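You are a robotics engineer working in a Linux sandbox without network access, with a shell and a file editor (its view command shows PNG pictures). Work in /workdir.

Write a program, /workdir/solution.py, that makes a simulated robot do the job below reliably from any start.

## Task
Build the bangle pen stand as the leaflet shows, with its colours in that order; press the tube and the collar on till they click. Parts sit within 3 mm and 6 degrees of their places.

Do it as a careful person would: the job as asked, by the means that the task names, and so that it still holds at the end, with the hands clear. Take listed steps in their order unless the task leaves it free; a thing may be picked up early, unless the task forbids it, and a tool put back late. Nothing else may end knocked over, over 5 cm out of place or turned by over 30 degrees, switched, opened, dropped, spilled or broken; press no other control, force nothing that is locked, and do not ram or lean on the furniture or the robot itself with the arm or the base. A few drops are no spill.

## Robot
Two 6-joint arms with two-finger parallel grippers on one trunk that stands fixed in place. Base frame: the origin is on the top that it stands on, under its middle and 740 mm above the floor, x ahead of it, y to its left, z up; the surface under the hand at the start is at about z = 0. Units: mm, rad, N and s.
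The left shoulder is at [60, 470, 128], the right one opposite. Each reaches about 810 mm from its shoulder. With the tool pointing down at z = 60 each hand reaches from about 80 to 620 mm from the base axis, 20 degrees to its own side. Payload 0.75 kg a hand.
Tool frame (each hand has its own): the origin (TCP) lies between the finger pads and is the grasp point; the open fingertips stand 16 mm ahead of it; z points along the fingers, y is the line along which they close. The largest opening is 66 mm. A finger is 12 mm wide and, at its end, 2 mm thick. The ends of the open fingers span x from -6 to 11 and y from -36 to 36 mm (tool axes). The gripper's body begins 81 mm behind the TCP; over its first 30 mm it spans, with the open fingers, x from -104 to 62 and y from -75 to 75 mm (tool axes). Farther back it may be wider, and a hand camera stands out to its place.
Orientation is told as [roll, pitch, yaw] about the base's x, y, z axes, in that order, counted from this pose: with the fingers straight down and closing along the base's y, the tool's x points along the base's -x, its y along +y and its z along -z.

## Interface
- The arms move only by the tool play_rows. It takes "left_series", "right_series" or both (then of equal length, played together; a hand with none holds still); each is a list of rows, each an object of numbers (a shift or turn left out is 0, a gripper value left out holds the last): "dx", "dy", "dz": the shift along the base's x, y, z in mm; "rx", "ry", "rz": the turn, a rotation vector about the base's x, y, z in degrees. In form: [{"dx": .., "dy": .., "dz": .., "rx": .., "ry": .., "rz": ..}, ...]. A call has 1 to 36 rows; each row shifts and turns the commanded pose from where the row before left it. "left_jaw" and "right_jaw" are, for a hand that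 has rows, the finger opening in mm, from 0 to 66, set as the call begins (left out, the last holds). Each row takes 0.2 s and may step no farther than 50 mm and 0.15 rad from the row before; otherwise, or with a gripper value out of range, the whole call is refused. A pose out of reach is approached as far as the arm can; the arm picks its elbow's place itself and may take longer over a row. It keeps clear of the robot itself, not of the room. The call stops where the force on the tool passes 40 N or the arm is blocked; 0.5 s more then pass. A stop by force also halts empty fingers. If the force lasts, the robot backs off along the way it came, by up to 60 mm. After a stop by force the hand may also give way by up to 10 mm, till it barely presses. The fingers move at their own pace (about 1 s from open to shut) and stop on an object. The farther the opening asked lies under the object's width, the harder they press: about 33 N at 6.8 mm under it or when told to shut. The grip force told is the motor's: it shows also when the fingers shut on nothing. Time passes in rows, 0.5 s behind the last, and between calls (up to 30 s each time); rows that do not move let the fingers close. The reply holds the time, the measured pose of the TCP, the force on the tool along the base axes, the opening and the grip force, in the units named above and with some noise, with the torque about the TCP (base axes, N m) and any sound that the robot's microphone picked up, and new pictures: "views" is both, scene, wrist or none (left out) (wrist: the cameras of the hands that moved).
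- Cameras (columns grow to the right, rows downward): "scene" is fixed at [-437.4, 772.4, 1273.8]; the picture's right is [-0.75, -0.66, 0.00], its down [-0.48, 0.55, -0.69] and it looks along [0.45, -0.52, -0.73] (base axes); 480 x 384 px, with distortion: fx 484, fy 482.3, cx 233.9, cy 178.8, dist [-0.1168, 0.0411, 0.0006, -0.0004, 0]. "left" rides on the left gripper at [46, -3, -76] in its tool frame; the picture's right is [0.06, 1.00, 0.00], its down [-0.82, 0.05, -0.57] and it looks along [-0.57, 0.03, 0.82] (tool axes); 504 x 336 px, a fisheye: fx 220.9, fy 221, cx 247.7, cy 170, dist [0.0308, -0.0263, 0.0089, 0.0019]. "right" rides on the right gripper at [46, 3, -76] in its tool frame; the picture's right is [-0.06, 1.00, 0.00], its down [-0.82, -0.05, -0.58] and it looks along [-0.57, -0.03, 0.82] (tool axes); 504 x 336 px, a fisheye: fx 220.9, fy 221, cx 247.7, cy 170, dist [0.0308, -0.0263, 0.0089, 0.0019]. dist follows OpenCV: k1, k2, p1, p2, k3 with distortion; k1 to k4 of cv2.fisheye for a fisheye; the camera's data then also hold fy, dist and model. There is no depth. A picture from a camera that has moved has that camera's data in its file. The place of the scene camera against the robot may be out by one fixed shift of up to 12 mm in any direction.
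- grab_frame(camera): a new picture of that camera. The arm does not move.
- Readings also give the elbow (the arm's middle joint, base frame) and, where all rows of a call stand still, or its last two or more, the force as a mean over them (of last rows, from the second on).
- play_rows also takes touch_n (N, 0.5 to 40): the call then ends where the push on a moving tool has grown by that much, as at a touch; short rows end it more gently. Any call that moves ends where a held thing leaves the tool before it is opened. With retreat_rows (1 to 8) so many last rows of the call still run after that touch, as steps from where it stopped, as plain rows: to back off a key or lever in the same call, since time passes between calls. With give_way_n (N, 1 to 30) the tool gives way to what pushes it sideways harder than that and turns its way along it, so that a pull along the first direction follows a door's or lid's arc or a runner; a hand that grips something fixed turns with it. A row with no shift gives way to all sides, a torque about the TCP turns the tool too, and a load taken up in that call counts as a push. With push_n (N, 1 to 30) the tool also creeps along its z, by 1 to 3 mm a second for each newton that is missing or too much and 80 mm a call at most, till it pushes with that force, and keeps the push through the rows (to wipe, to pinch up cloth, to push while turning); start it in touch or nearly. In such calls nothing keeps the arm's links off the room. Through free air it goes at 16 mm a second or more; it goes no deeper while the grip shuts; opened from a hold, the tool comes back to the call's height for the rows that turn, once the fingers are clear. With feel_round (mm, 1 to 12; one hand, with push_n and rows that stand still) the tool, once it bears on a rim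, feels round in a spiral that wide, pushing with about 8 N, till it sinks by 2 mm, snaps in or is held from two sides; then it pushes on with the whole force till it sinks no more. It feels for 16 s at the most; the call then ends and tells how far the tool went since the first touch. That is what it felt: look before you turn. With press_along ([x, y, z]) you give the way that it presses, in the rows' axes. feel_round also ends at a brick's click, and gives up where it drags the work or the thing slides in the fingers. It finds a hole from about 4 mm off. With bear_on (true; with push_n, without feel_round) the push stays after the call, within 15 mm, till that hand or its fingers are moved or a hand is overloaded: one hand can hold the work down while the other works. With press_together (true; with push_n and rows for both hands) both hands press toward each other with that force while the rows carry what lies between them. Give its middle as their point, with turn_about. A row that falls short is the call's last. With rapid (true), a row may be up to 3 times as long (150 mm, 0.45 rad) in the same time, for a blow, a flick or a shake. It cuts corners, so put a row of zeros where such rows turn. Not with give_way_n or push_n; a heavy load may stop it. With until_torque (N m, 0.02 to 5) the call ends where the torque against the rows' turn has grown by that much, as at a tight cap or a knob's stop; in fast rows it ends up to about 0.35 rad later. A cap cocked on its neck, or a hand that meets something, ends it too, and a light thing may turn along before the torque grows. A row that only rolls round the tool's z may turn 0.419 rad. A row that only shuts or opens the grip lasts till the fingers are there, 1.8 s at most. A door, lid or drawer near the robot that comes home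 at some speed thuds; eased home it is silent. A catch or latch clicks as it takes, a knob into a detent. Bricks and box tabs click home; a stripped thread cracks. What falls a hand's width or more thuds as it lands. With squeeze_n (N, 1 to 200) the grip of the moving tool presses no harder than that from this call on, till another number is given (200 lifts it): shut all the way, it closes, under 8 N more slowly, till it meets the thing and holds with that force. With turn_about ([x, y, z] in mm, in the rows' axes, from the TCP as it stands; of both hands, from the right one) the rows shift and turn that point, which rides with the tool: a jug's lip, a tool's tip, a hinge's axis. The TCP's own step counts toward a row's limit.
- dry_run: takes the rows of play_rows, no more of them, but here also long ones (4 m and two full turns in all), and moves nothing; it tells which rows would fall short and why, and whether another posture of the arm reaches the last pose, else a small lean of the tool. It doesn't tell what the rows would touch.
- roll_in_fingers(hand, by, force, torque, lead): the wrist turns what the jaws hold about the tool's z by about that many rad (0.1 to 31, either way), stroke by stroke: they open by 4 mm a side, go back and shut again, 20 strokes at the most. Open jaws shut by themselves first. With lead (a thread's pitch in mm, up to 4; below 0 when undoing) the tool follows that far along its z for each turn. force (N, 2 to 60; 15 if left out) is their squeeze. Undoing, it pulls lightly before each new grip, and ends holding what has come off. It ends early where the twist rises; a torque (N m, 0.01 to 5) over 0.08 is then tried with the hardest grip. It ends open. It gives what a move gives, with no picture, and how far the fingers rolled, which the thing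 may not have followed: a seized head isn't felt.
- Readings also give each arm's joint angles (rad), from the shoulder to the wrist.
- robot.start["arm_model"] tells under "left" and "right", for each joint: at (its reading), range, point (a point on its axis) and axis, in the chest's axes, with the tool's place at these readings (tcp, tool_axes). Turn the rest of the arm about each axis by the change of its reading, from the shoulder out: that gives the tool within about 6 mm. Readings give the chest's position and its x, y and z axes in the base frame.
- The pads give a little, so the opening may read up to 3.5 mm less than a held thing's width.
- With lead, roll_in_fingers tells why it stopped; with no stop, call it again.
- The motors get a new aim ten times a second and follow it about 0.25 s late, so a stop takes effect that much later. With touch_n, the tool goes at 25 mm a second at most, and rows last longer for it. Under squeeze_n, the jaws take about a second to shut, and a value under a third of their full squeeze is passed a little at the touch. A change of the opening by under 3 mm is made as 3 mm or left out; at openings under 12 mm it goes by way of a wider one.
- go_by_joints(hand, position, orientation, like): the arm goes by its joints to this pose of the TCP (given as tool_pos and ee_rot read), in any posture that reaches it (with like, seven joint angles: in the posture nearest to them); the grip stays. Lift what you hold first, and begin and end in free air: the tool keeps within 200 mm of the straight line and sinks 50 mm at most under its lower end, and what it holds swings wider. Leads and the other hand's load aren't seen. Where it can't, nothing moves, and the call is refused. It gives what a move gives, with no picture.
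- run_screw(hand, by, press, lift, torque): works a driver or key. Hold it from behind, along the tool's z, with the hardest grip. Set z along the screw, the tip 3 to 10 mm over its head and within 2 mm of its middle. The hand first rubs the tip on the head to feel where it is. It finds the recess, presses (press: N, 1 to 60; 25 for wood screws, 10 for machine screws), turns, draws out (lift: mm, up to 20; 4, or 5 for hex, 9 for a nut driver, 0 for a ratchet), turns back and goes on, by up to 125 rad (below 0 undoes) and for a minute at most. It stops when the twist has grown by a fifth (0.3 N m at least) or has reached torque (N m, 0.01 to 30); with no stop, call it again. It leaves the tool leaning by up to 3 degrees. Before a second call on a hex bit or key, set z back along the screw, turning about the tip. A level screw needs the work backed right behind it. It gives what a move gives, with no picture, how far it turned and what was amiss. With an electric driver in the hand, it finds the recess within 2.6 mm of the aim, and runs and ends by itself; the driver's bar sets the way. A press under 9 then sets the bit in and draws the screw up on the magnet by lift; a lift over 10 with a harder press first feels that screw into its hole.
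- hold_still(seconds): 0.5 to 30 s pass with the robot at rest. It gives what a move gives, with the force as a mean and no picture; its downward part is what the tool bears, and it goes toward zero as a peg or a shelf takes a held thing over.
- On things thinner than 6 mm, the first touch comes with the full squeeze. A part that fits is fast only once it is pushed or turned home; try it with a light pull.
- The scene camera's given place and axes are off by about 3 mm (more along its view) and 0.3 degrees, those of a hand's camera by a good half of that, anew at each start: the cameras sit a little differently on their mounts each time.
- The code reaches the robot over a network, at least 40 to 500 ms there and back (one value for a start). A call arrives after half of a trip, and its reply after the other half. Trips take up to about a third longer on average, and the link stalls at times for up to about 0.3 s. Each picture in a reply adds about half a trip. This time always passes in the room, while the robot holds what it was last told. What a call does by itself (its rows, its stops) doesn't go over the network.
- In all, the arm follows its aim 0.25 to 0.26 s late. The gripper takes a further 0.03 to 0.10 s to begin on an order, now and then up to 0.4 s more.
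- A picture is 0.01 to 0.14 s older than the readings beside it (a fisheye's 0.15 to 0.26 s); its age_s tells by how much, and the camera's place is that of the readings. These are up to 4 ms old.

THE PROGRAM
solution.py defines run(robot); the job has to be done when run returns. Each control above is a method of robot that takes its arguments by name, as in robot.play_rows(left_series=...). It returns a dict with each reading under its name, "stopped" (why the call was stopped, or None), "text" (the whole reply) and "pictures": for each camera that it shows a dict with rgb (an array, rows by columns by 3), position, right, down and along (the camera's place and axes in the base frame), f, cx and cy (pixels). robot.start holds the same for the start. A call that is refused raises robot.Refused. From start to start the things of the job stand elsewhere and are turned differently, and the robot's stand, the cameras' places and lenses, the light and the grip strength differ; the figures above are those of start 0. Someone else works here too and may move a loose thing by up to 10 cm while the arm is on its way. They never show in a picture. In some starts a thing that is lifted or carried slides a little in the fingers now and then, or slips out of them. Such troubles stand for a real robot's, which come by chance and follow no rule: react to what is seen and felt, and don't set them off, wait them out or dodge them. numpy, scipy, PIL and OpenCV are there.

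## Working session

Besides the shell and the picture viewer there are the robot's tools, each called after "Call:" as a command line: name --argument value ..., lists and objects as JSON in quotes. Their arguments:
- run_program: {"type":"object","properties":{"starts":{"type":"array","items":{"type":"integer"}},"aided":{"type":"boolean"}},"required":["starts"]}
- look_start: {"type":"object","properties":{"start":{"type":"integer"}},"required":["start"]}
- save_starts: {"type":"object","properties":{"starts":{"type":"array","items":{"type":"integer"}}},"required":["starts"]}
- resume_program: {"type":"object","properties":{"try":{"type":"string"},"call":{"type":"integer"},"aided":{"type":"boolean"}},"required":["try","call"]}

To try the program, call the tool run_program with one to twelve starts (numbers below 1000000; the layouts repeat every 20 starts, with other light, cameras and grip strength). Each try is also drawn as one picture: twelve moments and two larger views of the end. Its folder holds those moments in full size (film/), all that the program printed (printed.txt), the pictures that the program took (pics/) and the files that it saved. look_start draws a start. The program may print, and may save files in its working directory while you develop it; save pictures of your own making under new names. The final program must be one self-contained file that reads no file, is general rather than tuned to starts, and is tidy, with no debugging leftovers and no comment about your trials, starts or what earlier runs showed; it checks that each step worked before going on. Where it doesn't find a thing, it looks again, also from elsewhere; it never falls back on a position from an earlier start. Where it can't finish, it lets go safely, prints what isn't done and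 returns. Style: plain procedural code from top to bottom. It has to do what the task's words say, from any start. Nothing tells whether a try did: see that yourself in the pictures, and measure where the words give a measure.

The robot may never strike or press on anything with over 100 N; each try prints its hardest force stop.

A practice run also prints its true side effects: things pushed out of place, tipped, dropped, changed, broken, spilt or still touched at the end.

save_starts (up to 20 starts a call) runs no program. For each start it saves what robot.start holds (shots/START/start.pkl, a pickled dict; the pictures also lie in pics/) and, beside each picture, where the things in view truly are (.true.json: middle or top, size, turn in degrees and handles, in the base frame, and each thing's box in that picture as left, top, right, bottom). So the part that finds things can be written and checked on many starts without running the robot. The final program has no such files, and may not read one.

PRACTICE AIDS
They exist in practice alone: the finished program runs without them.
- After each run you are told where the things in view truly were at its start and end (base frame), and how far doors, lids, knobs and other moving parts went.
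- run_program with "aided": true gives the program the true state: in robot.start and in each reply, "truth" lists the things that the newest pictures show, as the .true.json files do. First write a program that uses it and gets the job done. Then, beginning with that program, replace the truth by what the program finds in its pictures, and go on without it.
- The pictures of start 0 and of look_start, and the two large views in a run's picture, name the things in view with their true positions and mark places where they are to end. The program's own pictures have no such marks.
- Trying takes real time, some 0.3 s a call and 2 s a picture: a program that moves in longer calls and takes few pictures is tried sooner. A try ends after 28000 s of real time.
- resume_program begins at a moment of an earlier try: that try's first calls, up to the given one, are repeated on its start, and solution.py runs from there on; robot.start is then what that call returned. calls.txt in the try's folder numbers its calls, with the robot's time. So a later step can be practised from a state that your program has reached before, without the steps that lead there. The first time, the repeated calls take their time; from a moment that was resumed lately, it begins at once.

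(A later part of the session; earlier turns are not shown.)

```bash
cd /workdir; cat src/p4_motion.py src/p6_steps.py; cat dev/dbg.py dev/exp5.py
```

```text
# ---------------------------------------------------------------- motion

# A joint comes to rest short of its command by its friction, and the two that carry the arm sag.
FRICTION = np.array([2, 8, 8, 2, 2.5, 2]) / 1000
SAG = np.array([0, 12, 12, 0, 0, 0]) / 1000
STIFFNESS = np.array([150, 360, 190, 50, 50, 10]) * 1000.  # N mm per rad


def new_arm(side, start):
    """An arm's state: its commanded pose, and its errors (joint zeros, tool shift, base shift, camera turn)."""
    q = joints_for(side, read_pose(start, side))
    return SimpleNamespace(q=q, command=forward(side, q - SAG), sag=SAG.copy(), heading=np.zeros(6),
                           errors=np.zeros(15), camera_shift=np.zeros(3), opening=start[side + '_width'])


def true_pose(w, side, q=None):
    """Where the tool really is at these joint readings."""
    errors = w.arms[side].errors
    position, axes = forward(side, (w.arms[side].q if q is None else q) + errors[:6])
    return position + axes @ errors[6:9] + errors[9:12], axes


def true_joints(w, side, pose):
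    """The joint readings at which the tool really is at this pose, or None."""
    errors = w.arms[side].errors
    q = joints_for(side, (pose[0] - pose[1] @ errors[6:9] - errors[9:12], pose[1]))
    return None if q is None else q - errors[:6]


def camera_pose(w, pic):
    arm = w.arms[pic['side']]
    mount = pic['mount'][0] + arm.camera_shift, pic['mount'][1] @ rot(arm.errors[12:])
    return compose(true_pose(w, pic['side'], pic['q']), mount)


def take_reply(w, reply):
    w.reply = reply
    for side, arm in w.arms.items():
        q = joints_for(side, read_pose(reply, side))
        if q is not None:
            arm.heading = np.where(abs(q - arm.q) > .0025, np.sign(q - arm.q), arm.heading)
            arm.q = q
        arm.opening = reply[side + '_width']


def play(w, side, path, rest=0, jaw=None, step=35, **options):
    """Plays commanded poses as rows, with `rest` still rows at the end. Tells why it stopped, if it did."""
    arm, rows = w.arms[side], []
    for position, axes in path:
        shift, turn = position - arm.command[0], rotvec(axes @ arm.command[1].T)
        count = int(max(norm(shift) / step, norm(turn) / .14)) + 1
        values = np.r_[shift, np.degrees(turn)] / count
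        rows += [dict(zip(('dx', 'dy', 'dz', 'rx', 'ry', 'rz'), values.tolist()))] * count
        arm.command = position, axes
    rows += [{}] * rest
    views = options.pop('views', 'none')
    if jaw is not None:
        options[side + '_jaw'] = float(jaw)
    for first in range(0, len(rows), 36):
        options.update({side + '_series': rows[first:first + 36], 'views': views if first + 36 >= len(rows) else 'none'})
        take_reply(w, w.robot.play_rows(**options))
        if w.reply['stopped']:
            arm.command = read_pose(w.reply, side)
            break
    return w.reply['stopped']


def joint_path(start, end, size=.07):
    return np.linspace(start, end, int(abs(end - start).max() / size) + 2)[1:]


def follow(w, side, path, **options):
    """Takes the joint readings along a path, leading each joint by its friction and sag."""
    arm = w.arms[side]
    commands, last, heading = [], arm.q, arm.heading
    for q in path:
        heading = np.where(abs(q - last) > .001, np.sign(q - last), heading)
        commands.append(q + heading * FRICTION - arm.sag)
        last = q
    before = arm.q
    stopped = play(w, side, [forward(side, q) for q in commands], **options)
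    if not stopped:
        arm.sag += .6 * np.clip(arm.q - path[-1], -.02, .02) * (abs(arm.q - before) > .004)
    return stopped


def straight(w, side, pose, **options):
    """Moves the tool in a straight line to a true pose."""
    position, axes = true_pose(w, side)
    turn = rotvec(pose[1] @ axes.T)
    shares = np.linspace(0, 1, int(max(norm(pose[0] - position) / 12, norm(turn) / .08)) + 2)[1:]
    path = [true_joints(w, side, (position + t * (pose[0] - position), rot(t * turn) @ axes)) for t in shares]
    if any(q is None for q in path):
        raise Trouble('a place is out of reach')
    return follow(w, side, path, **options)


def nudge(w, side, shift, turn=(0, 0, 0), point=(0, 0, 16), **options):
    """Shifts a point that rides with the tool by a few mm, mostly with the wrist, whose joints stick least."""
    arm = w.arms[side]
    (position, axes), points, directions = chain(side, arm.q + arm.errors[:6])
    slope = np.vstack([np.cross(directions, position + axes @ point - points).T, directions.T])
    weights = 1 / np.array([.15, .15, .4, .008, .008, .01])
    ease = np.array([.004, .005, .005, .03, .03, .03])
    for _ in range(2):
        scaled = slope * weights[:, None] * ease
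        change = ease * np.linalg.solve(scaled.T @ scaled + np.eye(6), scaled.T @ (weights * np.r_[shift, turn]))
        ease = ease * (abs(change) > .0011)
    moves = ease > 0
    lead = (np.sign(change) - arm.heading) * FRICTION * .8
    arm.heading = np.where(moves, np.sign(change), arm.heading)
    command = joints_for(side, arm.command)
    if command is None:
        raise Trouble('a place is out of reach')
    return play(w, side, [forward(side, command + (change + lead) * moves)], **options)


def settle(w, side, pose, across=.7, up=1.5, point=(0, 0, 16), tries=7):
    """Nudges the tool until a point that rides with it is where `pose` would put it."""
    for attempt in range(tries + 1):
        position, axes = true_pose(w, side)
        miss, turn = pose[0] + pose[1] @ point - position - axes @ point, rotvec(pose[1] @ axes.T)
        if norm(miss[:2]) < across and abs(miss[2]) < up and norm(turn) < .025:
            return True
        if attempt == tries or nudge(w, side, miss, turn, point):
            return False


def set_jaw(w, side, opening, **options):
    """Opens or shuts the fingers with the arm at rest, and gives the opening that they come to."""
    play(w, side, [], rest=2 + int(abs(w.arms[side].opening - opening) / 14), jaw=opening, **options)
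    return w.arms[side].opening


def look(w, side):
    play(w, side, [], rest=1, views='wrist')
    w.pics.append(read_picture(w, side, w.reply))
    return w.pics[-1]


def raised(pose, height):
    return pose[0] + Z * height, pose[1]


def press(w, side, pose, force, point=(0, 0, 16), **options):
    """Aims at a true pose, and beyond it by just the joints' give under a downward force at a point of the tool."""
    arm, q = w.arms[side], true_joints(w, side, pose)
    if q is None:
        raise Trouble('a place is out of reach')
    (position, axes), points, directions = chain(side, q + arm.errors[:6])
    torque = np.cross(directions, position + axes @ point - points) @ (-force * Z)
    lead = np.sign(torque) * FRICTION * (abs(torque) > 300)
    return play(w, side, [forward(side, q + torque / STIFFNESS + lead - arm.sag)], step=4, rest=1, **options)


# ---------------------------------------------------------------- looking around

# Places of the left tool (the right one mirrors them): x, y, z, then heading, lean and roll in degrees.
SURVEY = [(320, 250, 220, 10, 20, 20), (330, 290, 190, -50, 0, -30), (210, 300, 220, 25, -22, 0), (170, 230, 200, -35, -12, 0),
          (200, 60, 200, -85, -10, 0), (330, 40, 200, -35, 15, 0), (300, 150, 190, -130, -15, 0)]


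def survey_pose(side, view):
    x, y, z, heading, lean, roll = view
    s = SIDES[side]
    return np.array([x, s * y, z]), aim(*np.radians([s * heading, lean, s * roll]))


def survey(w):
    """Looks over the board with both hands, calibrates them and finds the parts."""
    replies = [(side, w.reply) for side in SIDES]
    follow(w, 'right', joint_path(w.arms['right'].q, home_joints('right')))
    for side in SIDES:
        for view in SURVEY:
            follow(w, side, joint_path(w.arms[side].q, joints_for(side, survey_pose(side, view))), rest=2, views='wrist')
            replies.append((side, w.reply))
        follow(w, side, joint_path(w.arms[side].q, home_joints(side)))
    w.pics = [read_picture(w, side, reply) for side, reply in replies]
    for side in SIDES:
        calibrate_camera(w, side)
    w.pics = [read_picture(w, side, reply) for side, reply in replies]
    first_calibration(w)
    for name in ('tube', 'divider'):
        find(w, w.pics, name)


def observe(w, side):
    """Takes a picture, and refines the calibration with it."""
    pic = look(w, side)
    pic['confirmed'] = add_sightings(w, pic)
    calibrate(w, [2, 1, 1])
    return pic


def in_hand(w, pic, name, guess, slack=(4, 1, 4, .1, .15, .1)):
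    """Fits a held part in the tool's frame."""
    view = dict(pic, pose=compose(inverse(true_pose(w, pic['side'], pic['q'])), pic['pose']))
    return fit_part([view], name, guess, slack, (10, 6, 3, 2))


# ======== dev only
import pickle,time,os
np.set_printoptions(precision=1,suppress=True,linewidth=200)
class Spy:
    def __init__(s,robot,n=0): s.r=robot;s.n=n;s.start=robot.start;s.Refused=robot.Refused;s.log=[];s.truth={}
    def __getattr__(s,k):
        def f(**kw):
            r=getattr(s.r,k)(**kw);s.n+=1
            s.log.append((s.n,k,kw,{a:b for a,b in r.items() if a!='pictures'}))
            for t in r.get('truth') or []: s.truth[t['name']]=t
            extra=[l for l in r['text'].split('\n') if not l.startswith(('left_','right_','clock','chest','left joints','right joints','truth'))]
            if r['stopped'] or extra: print(f'   [{s.n}]',r['stopped'],'|',' / '.join(extra)[:300])
            return r
        return f
def slim(p): return {k:(v.astype(np.uint8) if k=='rgb' else v) for k,v in p.items() if k not in('maps','plan','saturation','hue','free')}
def checkpoint(w,tag):
    d={k:v for k,v in vars(w).items() if k not in('robot','stand','reply')}
    d['pics']=[slim(p) for p in w.pics];d['n']=w.robot.n
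    pickle.dump(d,open(f'ck_{tag}.pkl','wb'));print('== checkpoint',tag,'call',w.robot.n)
def restore(robot,path):
    d=pickle.load(open(path,'rb'));w=SimpleNamespace(**d);w.robot=Spy(robot,d['n']);w.reply=robot.start;w.stand=None
    return w
def dump(w):
    pickle.dump(dict(log=w.robot.log,pics=[slim(p) for p in w.pics],arms=w.arms,parts=w.parts),open('log.pkl','wb'))
def draw(pic,items,scale=2):
    im=cv2.resize(np.ascontiguousarray(pic['rgb'][:,:,::-1].astype(np.uint8)),None,fx=scale,fy=scale,interpolation=cv2.INTER_CUBIC)
    for name,pose in items:
        sh=SHAPES[name] if isinstance(name,str) else name
        P=outline(sh,compose(inverse(pose),pic['pose'])[0])[0]
        for u in pixels(pic,P@pose[1].T+pose[0]): cv2.circle(im,tuple(np.round(((u+.5)*scale-.5)*16).astype(int)),12,(0,255,0),-1,cv2.LINE_AA,4)
    return im[::-1,::-1].copy()
def show(w,tag,pic,*items): cv2.imwrite(f'v{w.robot.n:03d}_{tag}.png',draw(pic,items))
def fmt(pose): return f'{pose[0]} {np.degrees(rotvec(pose[1]))}'
def status(w,side,tag=''):
    r=w.reply;print(f'   {tag} [{w.robot.n}] tcp',true_pose(w,side)[0],'lag',(read_pose(r,side)[0]-w.arms[side].command[0]),'F',r[side+'_wrist_force'],'w',r[side+'_width'],r[side+'_grip_force'])
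def truth(w,name):
    for k,t in w.robot.truth.items():
        if name in k and 'thin' not in k: return t['centre'],t['tilt'],t['yaw'],t['foot_top_z']
def run(robot):
    w=restore(robot,'/workdir/runs/008_start100/ck_survey.pkl');h='left';OUT=[]
    def rec(tag):
        r=w.reply;q=w.arms[h].q;(p,_),P,W=chain(h,q);J=np.vstack([np.cross(W,p-P).T/1000,W.T])
        OUT.append((tag,joints_for(h,w.arms[h].command),q,J.T@np.r_[r[h+'_wrist_force'],r[h+'_torque']],r['clock']))
    travel(w,h,(np.array([290,40,170.]),aim(-1.0,.05)),rest=2);rec('start')
    for k in range(6): play(w,h,[],rest=1);rec('null')
    for j in range(6):
        for d,n in ((1,14),(-1,14)):
            for k in range(n):
                play(w,h,[forward(h,joints_for(h,w.arms[h].command)+np.eye(6)[j]*d*(.003 if j in(1,2) else .0015))]);rec(j)
    pickle.dump(OUT,open('out.pkl','wb'))
```

```bash
cd /workdir; cat src/p5_plan.py; cat dev/exp4.py
```

```text
# ---------------------------------------------------------------- room for the arms

# Radius and half height.
SIZES = dict(dict.fromkeys(BANGLES + [SPARE], (29.5, 7.5)), foot=(53, 13), collar=(29.5, 5.5), tube=(24.5, 42),
             divider=(21.5, 46))
LEAFLET_LEAN = np.radians(27)


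def hand_points(opening):
    """Points on the outside of the fingers, the gripper's body, its camera and the wrist (tool frame)."""
    points = [(x, sign * (opening / 2 + y), 16 - back) for back in (0, 6, 13, 22, 35, 52, 74) for sign in (1, -1)
              for x in (-6 - .35 * back, 0, min(8 + .27 * back, 25)) for y in (.1 * back, 2.2 + .42 * back)]
    points += itertools.product((-45, -12, 22), (-75, -45, -15, 15, 45, 75), (-81, -111))
    points += itertools.product((-104, -75), (-22, 0, 22), (-81, -111))
    points += itertools.product((32, 62), (-24, 0, 24), (-68, -90, -115))
    points += [(50 * np.cos(a), 50 * np.sin(a), z) for a in np.arange(8) * np.pi / 4 for z in (-150, -190, -230)]
    return np.array(points, float)


FINGER_POINTS = 84
HAND_POINTS = {opening: hand_points(opening) for opening in (66, 40)}


def body_points(pose, opening=66):
    return HAND_POINTS[opening] @ pose[1].T + pose[0]


def part_points(name, pose):
    radius, half = SIZES[name]
    return np.vstack([circle(radius, height, 8)[0] for height in (-half, 0, half)]) @ pose[1].T + pose[0]


def gap_to(points, name, pose):
    local = (points - pose[0]) @ pose[1]
    out, up = np.hypot(local[:, 0], local[:, 1]) - SIZES[name][0], abs(local[:, 2]) - SIZES[name][1]
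    return (np.hypot(np.maximum(out, 0), np.maximum(up, 0)) + np.minimum(np.maximum(out, up), 0)).min()


def ground(w, points):
    """Height of the board or the table under some points."""
    return BOARD_TOP * (abs(points[..., :2] - w.parts['foot'][0][:2] - [40, 0]) < [143, 283]).all(-1)


def clearance(w, points, but=()):
    """The least gap from some points to the parts, the robot's mast and the leaflet, which leans behind the board."""
    x, y, z = points.T
    behind = w.parts['foot'][0][0] + 195 - x
    mast = np.hypot(x + .4 * np.maximum(z - 80, 0), y) - np.interp(z, (80, 130), (54, 32))
    gaps = [(behind * np.cos(LEAFLET_LEAN) + z * np.sin(LEAFLET_LEAN)).min(), mast.min()]
    return min(gaps + [gap_to(points, name, pose) for name, pose in w.parts.items() if name not in but])


def strain(side, q):
    """How awkward a posture is: 0 is easy, and infinite where a joint, the wrist's lock or the elbow's room forbids it."""
    if q is None:
        return np.inf
    margins = np.r_[q - JOINT_LOW, JOINT_HIGH - q, q[2] - .3, q[4] - .2]
    elbow_out = 470 - (300 * np.sin(q[1]) + 59.5 * np.cos(q[1]) - 59.5) * np.sin(q[0])
    if margins.min() < .07 or elbow_out > 550:
        return np.inf
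    return 60 * (np.maximum(.45 - margins, 0) ** 2).sum() + .5 * abs(q[5]) + abs(q[3])


def strain_at(w, side, *poses):
    return max(strain(side, true_joints(w, side, pose)) for pose in poses)


def other(side):
    return 'left' if side == 'right' else 'right'


def path_is_clear(w, side, path):
    """Whether the hand, with what it holds, keeps off everything along a joint path."""
    held = w.held.get(side)
    for q in path[1::2]:
        pose = true_pose(w, side, q)
        points = body_points(pose)
        if held:
            points = np.vstack([points, part_points(held.name, compose(pose, held.pose))])
        if clearance(w, points) < 14 or points[:, 2].min() < 35 or strain(side, q) == np.inf:
            return False
    return True


def travel(w, side, pose, **options):
    """Goes to a true pose by the joints: directly if the way is clear, else rising and sinking in straight lines."""
    start, end = true_pose(w, side), true_joints(w, side, pose)
    if end is None:
        raise Trouble('a place is out of reach')
    path = joint_path(w.arms[side].q, end)
    for height in (120, 160, 200, 250, None):
        if path_is_clear(w, side, path) or height is None:
            break
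        ends = [[true_joints(w, side, raised(p, up)) for up in np.linspace(0, max(height - p[0][2], 0), 5)] for p in (start, pose)]
        rise, sink = ([q for q in column if strain(side, q) < np.inf] for column in ends)
        corners = [w.arms[side].q] + rise[1:] + ([home_joints(side)] if height > 200 else []) + sink[:0:-1] + [end]
        path = np.vstack([joint_path(a, b) for a, b in zip(corners, corners[1:]) if abs(a - b).max() > 1e-6])
    return follow(w, side, path, **options)


def home_joints(side):
    return joints_for(side, (np.array([300, 360 * SIDES[side], 230.]), aim(-.4 * SIDES[side])))


def park(w, side):
    if abs(w.arms[side].q - home_joints(side)).max() > .1:
        travel(w, side, true_pose(w, side, home_joints(side)))


# ---------------------------------------------------------------- choice of grips

def end_grip(depth, lean):
    """The tool's pose in a part's frame, over its top end, with the fingertips' middle at height `depth` on its axis."""
    axes = aim(0, lean)
    return Z * depth - 15 * axes[:, 2], axes


def spun(pose, turn):
    """A pose turned about its own z."""
    return pose[0], pose[1] @ rot(Z * turn)


def over_foot(w, height, turn=0.):
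    return np.r_[w.parts['foot'][0][:2], height], rot(Z * turn)


def plan_placing(w, side, name, grip, turns=np.radians(np.arange(0, 360, 10))):
    """The cost of putting a part in its place with this grip, and the part's best turn about the stand's axis."""
    options = []
    for turn in turns:
        low, high = (compose(over_foot(w, height, turn), grip) for height in (SEAT[name], ENTRY[name] + 25))
        cost = strain_at(w, side, low, high)
        if cost < np.inf:
            points = body_points(low)
            gap = min(clearance(w, points, w.built + [name]), clearance(w, points[FINGER_POINTS:], [name]) + 8)
            options.append((cost + 3 * max(15 - gap, 0) + 100 * (gap < 3), turn))
    return min(options, default=(np.inf, 0.))


def grasp_cost(w, side, name, pose):
    """The cost of taking a part with the tool at `pose`, coming from above."""
    cost = strain_at(w, side, pose, raised(pose, HOVER))
    if cost == np.inf:
        return cost
    points = body_points(pose, 40 if name == 'divider' else 66)
    gap = min(clearance(w, points + Z * up, [name]) for up in (0, HOVER / 2, HOVER))
    low = (points[:, 2] - ground(w, points))
    return cost + 2 * max(14 - gap, 0) + 100 * (gap < 2) + 100 * (low.min() < .5 or low[36:].min() < 8)


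def plan_top_grasp(w, name):
    """The arm, the grip and the turn about the part's axis for taking an upright part and putting it in its place."""
    turns = np.radians(np.arange(0, 360, 90) if name == 'divider' else np.arange(0, 360, 10))
    options = []
    for side, lean in itertools.product(SIDES, np.radians([0, 7, 14, 21, -7, -14, -21])):
        grip = end_grip(GRIP_DEPTH[name], lean)
        placing = plan_placing(w, side, name, grip, turns)[0]
        if placing < np.inf:
            options += [(placing + 25 * abs(lean) + grasp_cost(w, side, name, compose(spun(w.parts[name], turn), grip)), side,
                         compose(spun(ORIGIN, turn), grip)) for turn in turns]
    return cheapest(options, name)


def cheapest(options, name):
    best = min(options, key=lambda option: option[0], default=[np.inf])
    if best[0] >= 100:
        raise Trouble(f'there is no room to take the {name}')
    return best[1:]


def plan_side_grasp(w, name):
    """The arm and the grip for taking a lying part across its lower half, so that the other hand can take its top."""
    position, axes = w.parts[name]
    heading = np.arctan2(axes[1, 2], axes[0, 2])
    options = []
    for side in SIDES:
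        placing = min(plan_placing(w, other(side), name, end_grip(GRIP_DEPTH[name], lean))[0] + 25 * lean
                      for lean in np.radians([0, 7, 14, 21]))
        for along, lean, roll, cant in itertools.product((-14, -24, -6), np.radians([0, 15, 30, -15]), (0, np.pi),
                                                         np.radians([0, 15, -15, 30, -30])):
            tool = rot(axes[:, 2] * cant) @ aim(heading, lean, roll)
            pose = position + along * axes[:, 2] - 7 * tool[:, 2], tool
            cost = placing + grasp_cost(w, side, name, pose) + abs(along + 14) / 4 + 5 * abs(lean) + 10 * abs(cant) + 5 * (lean < 0)
            options.append((cost, side, compose(inverse(w.parts[name]), pose)))
    return cheapest(options, name)


def plan_handover(w, giver):
    """Where the held part is offered top first, and the other hand's grip on it."""
    held, taker = w.held[giver], other(giver)
    name, turns = held.name, np.radians(np.arange(0, 360, 15))
    lean = min(np.radians([0, 7, 14, 21]), key=lambda a: plan_placing(w, taker, name, end_grip(GRIP_DEPTH[name], a))[0] + 25 * a)
    grips = [compose(spun(ORIGIN, turn), end_grip(GRIP_DEPTH[name], lean)) for turn in turns]
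    pair_gaps = [norm(body_points(grip)[:, None] - body_points(inverse(held.pose))).min() for grip in grips]
    options = []
    for x, z, heading, rise in itertools.product((220, 280, 340), (130, 170), np.radians([60, 90, 120]), np.radians([15, 35, 55])):
        part = np.array([x, 0., z]), rot(Z * heading * SIDES[taker]) @ rot(Y * (np.pi / 2 - rise))
        giving, turn = min((strain_at(w, giver, compose(spun(part, turn), inverse(held.pose))), turn) for turn in turns)
        if giving == np.inf:
            continue
        part = spun(part, turn)
        backed = part[0] + HOVER * part[1][:, 2], part[1]
        taking, k = min((strain_at(w, taker, compose(part, grip), compose(backed, grip)) + 2 * max(22 - pair_gaps[k], 0), k)
                        for k, grip in enumerate(grips))
        points = np.vstack([body_points(compose(part, inverse(held.pose))), body_points(compose(part, grips[k])),
                            body_points(compose(backed, grips[k])), part_points(name, part)])
        gap = min(clearance(w, points), points[:, 2].min() - BOARD_TOP)
        options.append((giving + taking + z / 40 + 2 * max(30 - gap, 0) + 100 * (gap < 12), part, grips[k]))
    return cheapest(options, name)
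def run(robot):
    w=restore(robot,'/workdir/runs/008_start100/ck_survey.pkl')
    try:
        pass
        name='tube'
        side,grip=plan_side_grasp(w,name)
        travel(w,side,raised(compose(w.parts[name],grip),HOVER),rest=2)
        pic=observe(w,side);f=refit_tube([pic],w.parts[name]);print(side,pic['confirmed'],f.pose[0]-w.parts[name][0],f.match,truth(w,name))
        show(w,'hover',pic,(name,f.pose));w.parts[name]=f.pose
        g=compose(f.pose,grip)
        straight(w,side,raised(g,25));status(w,side,'pre');print(settle(w,side,raised(g,25),1,3));status(w,side)
        straight(w,side,g);print(settle(w,side,g,1.5,2));status(w,side,'at');print(g[0])
        set_jaw(w,side,0,squeeze_n=8);status(w,side);play(w,side,[],rest=4);status(w,side,'shut')
        held=compose(inverse(true_pose(w,side)),f.pose);del w.parts[name]
        straight(w,side,raised(g,70),rest=2);status(w,side,'up')
        pic=observe(w,side);f=in_hand(w,pic,name,held,(4,1,4,.1,.15,.1));print(fmt(held),fmt(f.pose),f.match,f.view)
        show(w,'held',pic,(name,compose(true_pose(w,side),f.pose)))
        w.held[side]=SimpleNamespace(name=name,pose=f.pose)
        part,grip=plan_handover(w,side);b=other(side)
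        travel(w,side,compose(part,inverse(f.pose)),rest=2)
        part=compose(true_pose(w,side),f.pose)
        travel(w,b,compose((part[0]+HOVER*part[1][:,2],part[1]),grip),rest=2)
        pic=observe(w,b);f=fit_part([pic],name,part,[4,4,4,.05,.05,.05],(12,6,3,2));print('handover seen',f.pose[0]-part[0],f.match,f.view,truth(w,name))
        show(w,'offer',pic,(name,f.pose));part=f.pose
        g=compose(part,grip);pre=compose((part[0]+25*part[1][:,2],part[1]),grip)
        straight(w,b,pre);print(settle(w,b,pre,1,1.5));straight(w,b,g);print(settle(w,b,g,1,1.5));status(w,b,'at')
        set_jaw(w,b,0,squeeze_n=7);status(w,b,'shut');status(w,side,'giver')
        held=compose(inverse(true_pose(w,b)),part)
        set_jaw(w,side,66);del w.held[side];status(w,b,'freed')
        P=true_pose(w,side);straight(w,side,(P[0]-55*P[1][:,2],P[1]))
        pic=observe(w,b);f=in_hand(w,pic,name,held);print(fmt(held),fmt(f.pose),f.match,f.view)
        show(w,'taken',pic,(name,compose(true_pose(w,b),f.pose)))
        w.held[b]=SimpleNamespace(name=name,pose=f.pose)
        park(w,side)
        cost,turn=plan_placing(w,b,name,inverse(f.pose))
        travel(w,b,compose(over_foot(w,ENTRY[name]+15,turn),inverse(f.pose)),rest=2)
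        pic=observe(w,b);f=in_hand(w,pic,name,f.pose);print(fmt(f.pose),f.match,f.view,pic['confirmed'],truth(w,name),w.parts['foot'][0],truth(w,'foot'))
        show(w,'over',pic,(name,compose(true_pose(w,b),f.pose)),('foot',w.parts['foot']));w.held[b].pose=f.pose
        checkpoint(w,'over')
        T=lambda z:compose(over_foot(w,z,turn),inverse(f.pose));pt=compose(f.pose,(-42*Z,np.eye(3)))[0]
        straight(w,b,T(ENTRY[name]+5));print(settle(w,b,T(ENTRY[name]+5),.6,2,pt,4));status(w,b)
        for z in (78,74,70,66):
            straight(w,b,T(z),rest=2);status(w,b,'down');pic=look(w,b);f2=in_hand(w,pic,name,f.pose);P=compose(true_pose(w,b),f2.pose)
            print('     ',compose(true_pose(w,b),f.pose)[0]-np.r_[w.parts['foot'][0][:2],0],P[0]-np.r_[w.parts['foot'][0][:2],0],P[1][:,2]*57,f2.match,truth(w,name))
        show(w,'pressed',pic,(name,P))
        checkpoint(w,'down')
        set_jaw(w,b,66);straight(w,b,raised(true_pose(w,b),50),rest=2);pic=look(w,b);show(w,'done',pic,(name,over_foot(w,SEAT[name])));print(truth(w,name))
        checkpoint(w,'tube')
    finally: dump(w)
```

```bash
cd /workdir; cat > dev/a10.py <<'E'
import pickle,numpy as np
np.set_printoptions(precision=1,suppress=True,linewidth=200)
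O=pickle.load(open('runs/010_start100/out.pkl','rb'))
c0,q0=O[0][1],O[0][2]
print(c0,q0,(q0-c0)*1000)
for t,c,q,tau,clk in O:
    print(t,(c-c0)*1000,(q-q0)*1000,np.round(tau*10,1),round(clk,1))
E
python3 dev/a10.py | awk 'NR<9 || NR%2==0'
```

```text
[1.1 0.4 1.1 0.  1.5 0.1] [1.1 0.4 1.1 0.  1.5 0.1] [ 3.3  2.4 22.3 -6.9  2.8 -5.1]
start [0. 0. 0. 0. 0. 0.] [0. 0. 0. 0. 0. 0.] [ 3.9 13.2 37.4  0.7 26.7 -0.3] 80.1
null [0. 0. 0. 0. 0. 0.] [ 0.1  0.3 -0.8 -0.1  0.4  2.1] [ 1.1 11.5 33.2 -0.8 23.7 -0.2] 80.9
null [0. 0. 0. 0. 0. 0.] [ 0.   0.8 -2.  -0.1  1.1  2.1] [ 1.5  8.8 31.5 -0.4 23.8  0.1] 81.6
null [0. 0. 0. 0. 0. 0.] [-0.3  0.8 -2.3  0.8  0.3  1.7] [ 2.6  7.8 28.5  0.3 21.8  0. ] 82.4
null [0. 0. 0. 0. 0. 0.] [-0.4  1.4 -3.2  0.8  0.6  1.6] [ 4.6  7.7 28.1  0.7 21.3 -0.1] 83.1
null [0. 0. 0. 0. 0. 0.] [-0.5  1.9 -4.4  0.8  1.3  1.5] [ 2.9  5.8 23.2  0.3 18.1 -0.4] 83.9
null [0. 0. 0. 0. 0. 0.] [-0.4  2.3 -4.9  0.8  1.5  1.6] [ 0.2  6.5 23.4 -1.  17.6 -0.3] 84.6
0 [ 3.  0. -0.  0. -0. -0.] [ 0.   1.8 -3.5 -0.5 -1.5  5. ] [-5.3  4.8 18.1 -3.2 14.6 -0.3] 86.1
0 [ 6.  0. -0. -0.  0. -0.] [ 2.6  2.1 -4.3  1.3 -1.3  7.5] [-2.2  2.  13.2 -1.2 11.7  0.4] 87.7
0 [ 9.  0. -0. -0.  0. -0.] [ 7.7  3.7 -6.2  1.3 -1.1  9.6] [ 4.8  2.4 21.9  1.7 17.9  0. ] 89.2
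0 [12.  0. -0. -0.  0.  0.] [11.4  2.6 -4.1  1.1 -4.   8.1] [ 2.6 -3.7 12.   1.  12.6 -0.4] 90.7
0 [15.  0. -0.  0.  0.  0.] [12.2  3.1 -4.9  1.  -3.8  9. ] [-2.   0.2 12.5 -0.3 11.1  0.3] 92.2
0 [18.  0. -0.  0.  0.  0.] [14.8  3.9 -6.   1.  -4.2  5.6] [-1.2 -6.2 -5.4 -0.1  0.1  0.4] 93.7
0 [21.  0. -0.  0.  0. -0.] [18.8  4.  -6.3  1.  -4.2  6.6] [ 1.  -6.6 -5.4  0.7 -0.6 -0.3] 95.2
0 [18.  0. -0.  0.  0. -0.] [19.2  4.  -5.6  1.  -4.9  7. ] [ 2.2  0.3  4.   1.1  4.  -0.4] 96.7
0 [15.  0. -0.  0.  0. -0.] [18.6  3.5 -4.7  1.  -6.1  4.3] [ 2.6 -4.1  0.   1.4  3.   0.1] 98.2
0 [12.  0. -0. -0.  0.  0.] [17.7  4.9 -5.9  0.9 -6.3  6.4] [ 6.4  0.6  4.9  2.6  4.8 -0.2] 99.8
0 [ 9.  0. -0. -0.  0.  0.] [12.1  4.6 -4.9  0.9 -7.1  4.8] [-0.5 -2.6  1.6  0.5  3.7  0.3] 101.2
0 [ 6.  0. -0. -0.  0.  0.] [ 9.6  6.5 -8.1  0.7  1.2  7.6] [ 1.8 15.8 37.8 -0.9 23.1 -0.3] 102.8
0 [ 3.  0. -0.  0.  0.  0.] [ 5.8  6.3 -8.5 -0.3  1.9  7.9] [-0.   9.7 32.1 -1.5 21.4 -0. ] 104.3
0 [ 0.  0. -0.  0.  0.  0.] [  2.4   7.8 -11.6   1.8   3.3   5.4] [-0.3  4.4 19.4 -0.8 14.6  0.6] 105.8
1 [ 0.  6. -0. -0.  0. -0.] [  0.8  10.1 -12.4   1.4  -1.    5.7] [ 4.1 -7.   3.3  1.1  8.3  0.1] 107.3
1 [ 0. 12. -0. -0.  0. -0.] [ -0.3  12.6 -13.2   1.2  -4.8   4.5] [ -3.4 -11.9  -7.4  -1.9   1.3  -0. ] 108.8
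1 [ 0. 18. -0. -0.  0. -0.] [ -0.1  22.  -12.    2.   -1.4   4.8] [  3.5 -10.8  -6.    1.6   2.1  -0.3] 110.5
1 [ 0. 24. -0. -0.  0.  0.] [ -0.5  29.  -10.5   1.6  -4.8   4.3] [-1.7  1.9 20.3 -0.8 15.4  0.3] 112.2
1 [ 0. 30. -0. -0.  0. -0.] [ -1.2  33.3 -13.2   1.9  -4.4   4.6] [ 2.2 -8.4 -3.5  1.4  2.7  0.3] 113.7
1 [-0. 36. -0. -0.  0. -0.] [-0.5 39.7 -7.1  2.4 -4.8  4.3] [ 3.   2.8 20.7  1.1 15.6 -0.2] 115.2
1 [-0. 42. -0. -0.  0. -0.] [-1.  45.  -9.4  2.9 -3.8  3.8] [ 2.8  2.2 15.4 -0.1 11.7 -0.1] 116.7
1 [-0. 36. -0. -0.  0. -0.] [ -1.2  46.  -13.4   3.2   2.1   3.8] [ 0.   6.2 28.4 -1.5 20.2 -0.1] 118.2
1 [-0. 30. -0. -0.  0. -0.] [ -1.6  46.6 -12.1   4.4  -7.    3. ] [ 3.6  1.3 -7.2  0.9 -7.6 -0. ] 119.7
1 [-0. 24. -0. -0.  0. -0.] [ -1.2  48.2 -15.    4.   -0.6   3.7] [ -0.8   1.6 -17.5  -0.7 -15.1   0.4] 121.2
1 [-0. 18. -0. -0.  0. -0.] [ -1.2  47.2 -14.4   4.   -0.2   3.7] [ -0.2  -2.8 -27.5   0.9 -21.3  -0.1] 122.9
1 [-0. 12. -0. -0.  0. -0.] [ -1.3  47.  -15.7   3.5   5.4   3.8] [ 1.5 18.3  7.3  0.9 -4.8  0.1] 124.4
1 [-0.  6. -0. -0.  0. -0.] [ -1.2  41.6 -13.3   3.4  -0.7   3.6] [  0.9  12.2  -5.6  -0.5 -13.   -0.1] 125.9
1 [-0.  0. -0. -0.  0. -0.] [ -2.2  35.3 -16.8   5.4   0.9   2.6] [ -0.2   4.7 -16.   -0.4 -16.4   0.1] 127.4
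2 [-0.  0.  6. -0.  0. -0.] [ -2.4  31.8 -10.3   5.1  -4.1   2.2] [ -1.9  -3.1 -35.6  -0.9 -28.6   0.1] 128.9
2 [-0.  0. 12. -0.  0. -0.] [-2.6 30.2 -4.7  5.5 -5.1  2. ] [ -2.7  -5.2 -37.7  -0.9 -29.5   0.2] 130.4
2 [-0.  0. 18. -0.  0. -0.] [-2.6 29.9  1.   5.2 -4.4  2.1] [  0.6  -9.8 -38.5   0.2 -26.9   0.2] 131.9
2 [-0.  0. 24. -0.  0. -0.] [-3.1 28.4 10.4  6.  -6.5  4.4] [  0.7 -10.9 -35.7   0.1 -24.9  -0.3] 133.4
2 [-0.  0. 30. -0.  0. -0.] [-2.1 28.8 15.9  4.7 -6.1  5.5] [  3.4  -1.3 -19.4   0.7 -17.1  -0.1] 134.9
2 [-0.  0. 36. -0.  0. -0.] [-1.5 27.5 18.5  2.8 -7.2  3.2] [ -4.1  -2.4 -27.   -0.7 -22.3   0.1] 136.4
2 [-0.  0. 42. -0.  0. -0.] [ -1.4  26.9  31.3   2.9 -10.3   4.1] [ -3.6  -4.  -30.   -1.8 -24.2  -0.1] 137.9
2 [-0.  0. 36. -0.  0. -0.] [-1.8 27.1 28.6  3.5 -2.9  3. ] [ 2.6 17.5 17.9  0.   4.6  0. ] 139.4
2 [-0.  0. 30. -0.  0. -0.] [-2.2 26.3 17.9  4.6  1.5  2.7] [ 3.1 21.  24.6  1.6  8.9  0.2] 141.0
2 [-0.  0. 24. -0.  0. -0.] [-1.3 25.7 10.5  2.7  2.6  3.7] [ 0.1 19.5 22.  -0.   7.5  0. ] 142.5
2 [-0.  0. 18. -0.  0. -0.] [-0.7 23.9  8.7  3.   0.1  4.2] [ 3.3 11.4 15.2  1.3  6.9 -0.4] 144.0
2 [-0.  0. 12. -0.  0. -0.] [-1.2 24.3  2.   3.4  1.3  3.8] [ 5.  18.6 20.1  1.8  7.3  0.1] 145.5
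2 [-0.  0.  6. -0.  0. -0.] [-1.  22.7 -1.2  3.5 -0.9  3.9] [-2.2 16.8 19.2 -1.   7.3 -0.1] 147.0
2 [-0.  0. -0. -0.  0. -0.] [ -1.2  22.7 -11.6   3.6   2.3   3.8] [ 0.8  9.  12.9  0.4  7.3  0.2] 148.5
3 [-0.  0. -0.  3.  0. -0.] [ -1.1  23.  -13.1   3.6   3.5   3.9] [-0.9 10.4 11.6 -0.3  5.1 -0.2] 150.0
3 [-0.  0. -0.  6.  0. -0.] [ -1.5  23.4 -15.5   4.2   2.6   4.5] [ 2.5  7.3  1.1  0.1 -2.7 -0.1] 151.6
3 [-0.  0. -0.  9.  0. -0.] [ -2.4  22.3 -13.5  12.   -1.3   2. ] [ -3.4   0.5 -16.6  -1.5 -13.4   0.2] 153.1
3 [-0.  0. -0. 12.  0. -0.] [ -2.2  22.  -11.3  11.7  -5.1   2.1] [ -2.   -5.4 -25.7  -0.9 -18.3   0.3] 154.6
3 [-0.  0. -0. 15.  0. -0.] [-1.5 21.2 -9.8 11.7 -6.   2.8] [ -6.3  -5.4 -28.9  -2.5 -21.1   0.3] 156.1
3 [-0.  0. -0. 18.  0. -0.] [-1.8 21.1 -9.4 25.9 -5.9  1.8] [  5.4   2.6 -12.1   2.1 -12.8   0.3] 157.6
3 [-0.  0. -0. 21.  0. -0.] [-1.9 20.7 -9.1 25.9 -5.8  1.7] [ -0.    0.9 -11.4  -0.8 -11.6   0.2] 159.1
3 [-0.  0. -0. 18.  0. -0.] [-1.7 20.  -8.7 25.8 -5.7  3.8] [-1.8  4.8 -1.5 -1.7 -4.7  0. ] 160.7
3 [-0.  0. -0. 15.  0. -0.] [ -1.8  20.7 -10.2  23.9  -4.5   1.9] [-1.7  7.2  2.2  0.1 -2.8  0.1] 162.2
3 [-0.  0. -0. 12.  0. -0.] [ -1.8  20.7 -10.9  23.9  -3.8   2. ] [-1.2  4.1  0.1  0.5 -3.1 -0.2] 163.7
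3 [-0.  0. -0.  9.  0. -0.] [ -1.9  19.9 -10.2  23.8  -3.8   3.8] [-0.5  9.6 11.8  0.2  3.7  0.2] 165.2
3 [-0.  0. -0.  6.  0. -0.] [ -1.5  19.5 -10.3  16.2  -7.3   4.4] [ -3.5  -3.1 -20.9  -0.3 -17.3  -0.1] 166.8
3 [-0.  0. -0.  3.  0. -0.] [ -1.6  19.  -10.    7.6  -4.1   2.9] [-1.2  7.7  1.6  0.6 -4.  -0. ] 168.3
3 [-0.  0. -0. -0.  0. -0.] [-1.7 18.  -8.9  6.5 -4.9  2.8] [-4.6  7.2  0.3 -1.1 -5.3  0.2] 169.8
4 [-0.  0. -0. -0.  3. -0.] [-1.8 17.6 -9.   6.5 -4.5  2.7] [ 2.2  8.8  4.9  1.3 -2.   0.1] 171.3
4 [-0.  0. -0. -0.  6. -0.] [-2.3 17.6 -9.1  6.5 -4.4  2.2] [  0.3  -2.3 -22.3   1.  -18.7  -0.3] 172.8
4 [-0.  0. -0. -0.  9. -0.] [-2.1 17.8 -9.8  5.6  5.3  2.9] [ 1.4 10.1 14.3  0.7  5.6  0.1] 174.3
4 [-0.  0. -0. -0. 12. -0.] [ -2.1  17.8 -10.5   5.6   6.    2.9] [ -0.6  -2.9 -12.3  -0.   -8.6  -0.1] 175.8
4 [-0.  0. -0. -0. 15. -0.] [-2.2 15.8 -4.7  5.8  4.1  2.7] [ -0.9  -9.1 -29.9   0.  -19.7  -0.2] 177.3
4 [-0.  0. -0. -0. 18. -0.] [-2.5 16.8 -9.   6.9 16.4  2.9] [-2.3  5.7  6.4 -0.8  2.1 -0. ] 178.9
4 [-0.  0. -0. -0. 21. -0.] [-2.7 17.  -9.6  6.9 16.9  2.7] [2.5 3.2 4.  1.6 1.5 0.7] 180.4
4 [-0.  0. -0. -0. 18. -0.] [-2.6 15.4 -7.6  6.7 14.5  2.7] [-2.4  6.1  7.6 -0.7  3.  -0. ] 181.9
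4 [-0.  0. -0. -0. 15. -0.] [ -2.8  17.5 -12.4   6.9  19.2   2.7] [ 0.2 13.7 24.2  0.2 12.3 -0.1] 183.4
4 [-0.  0. -0. -0. 12. -0.] [ -2.9  16.9 -13.2   6.7  18.5   2.6] [ 3.3 11.9 28.5  1.  17.2  0.1] 184.9
4 [-0.  0. -0. -0.  9. -0.] [ -2.4  17.5 -13.9   6.2   6.6   3.6] [ 1.1  0.1 -4.   1.  -3.   0. ] 186.4
4 [-0.  0. -0. -0.  6. -0.] [ -2.3  15.9 -11.6   6.    3.9   3.6] [ 1.3  2.3 -2.4  1.1 -2.9  0. ] 187.9
4 [-0.  0. -0. -0.  3. -0.] [ -2.4  16.4 -12.5   6.    4.3   3.6] [ -2.4  -8.9 -15.4  -0.3  -7.4   0.1] 189.4
4 [-0.  0. -0. -0.  0. -0.] [ -2.3  16.8 -13.4   5.9   4.8   3.7] [-3.2  7.1 16.7 -1.6  9.7 -0.3] 190.9
5 [-0.  0. -0. -0.  0.  3.] [ -2.2  16.1 -12.9   5.2  -0.1   6.6] [  1.2  -4.8 -12.    0.2  -6.7  -0. ] 192.4
5 [-0.  0. -0. -0.  0.  6.] [ -2.1  16.8 -13.8   5.   -2.    7.6] [-0.4  2.6  1.9 -1.  -0.6  0. ] 193.9
5 [-0.  0. -0. -0.  0.  9.] [ -2.   15.2 -11.7   4.7  -4.4   7.6] [-0.3  3.7 -3.9 -0.7 -5.5 -0.1] 195.5
5 [-0.  0. -0. -0.  0. 12.] [ -2.8  16.7 -14.2   6.3   2.2  13. ] [-1.1  7.7 17.1 -0.5  9.6 -0.4] 197.0
5 [-0.  0. -0. -0.  0. 15.] [ -2.7  15.8 -13.1   6.1   1.   14. ] [-1.3 -4.3 -5.5 -0.  -2.4  0.1] 198.5
5 [-0.  0. -0. -0.  0. 18.] [ -3.2  15.5 -12.2   3.5  -2.6  22.6] [ 2.8 -1.7 -7.8  2.2 -4.9  0.1] 200.0
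5 [-0.  0. -0. -0.  0. 21.] [ -3.   15.3 -11.9   3.5  -2.7  22.8] [-1.  -7.9 -8.9  0.5 -2.5  0.2] 201.5
5 [-0.  0. -0. -0.  0. 18.] [ -3.   15.3 -11.7   3.5  -2.9  20.7] [  0.4  -8.5 -10.9   1.1  -4.2  -0. ] 203.0
5 [-0.  0. -0. -0.  0. 15.] [ -3.   15.3 -11.7   3.5  -2.9  20.7] [-5.6  1.9  4.7 -2.1  2.8 -0.3] 204.5
5 [-0.  0. -0. -0.  0. 12.] [ -3.   15.3 -12.    3.5  -2.6  20.8] [-2.3 -0.9 -6.4 -0.6 -4.5 -0.1] 206.0
5 [-0.  0. -0. -0.  0.  9.] [ -2.3  14.9 -11.2   6.7  -3.1  14.3] [-4.8  4.5 11.7 -3.1  6.3  0.3] 207.5
5 [-0.  0. -0. -0.  0.  6.] [ -2.2  15.2 -12.4   6.7  -2.3  14.4] [-0.3 -2.2  5.9 -0.9  5.1  0.1] 209.0
5 [-0.  0. -0. -0.  0.  3.] [ -2.3  14.9 -12.2   4.8  -2.6   9.4] [ -3.2  -4.9 -15.5  -0.3  -9.8   0.3] 210.5
5 [-0.  0. -0. -0.  0. -0.] [ -2.4  14.5 -11.3   4.8  -3.2   9.2] [  0.5  -4.9 -14.5   1.5  -8.8   0.1] 212.0
```

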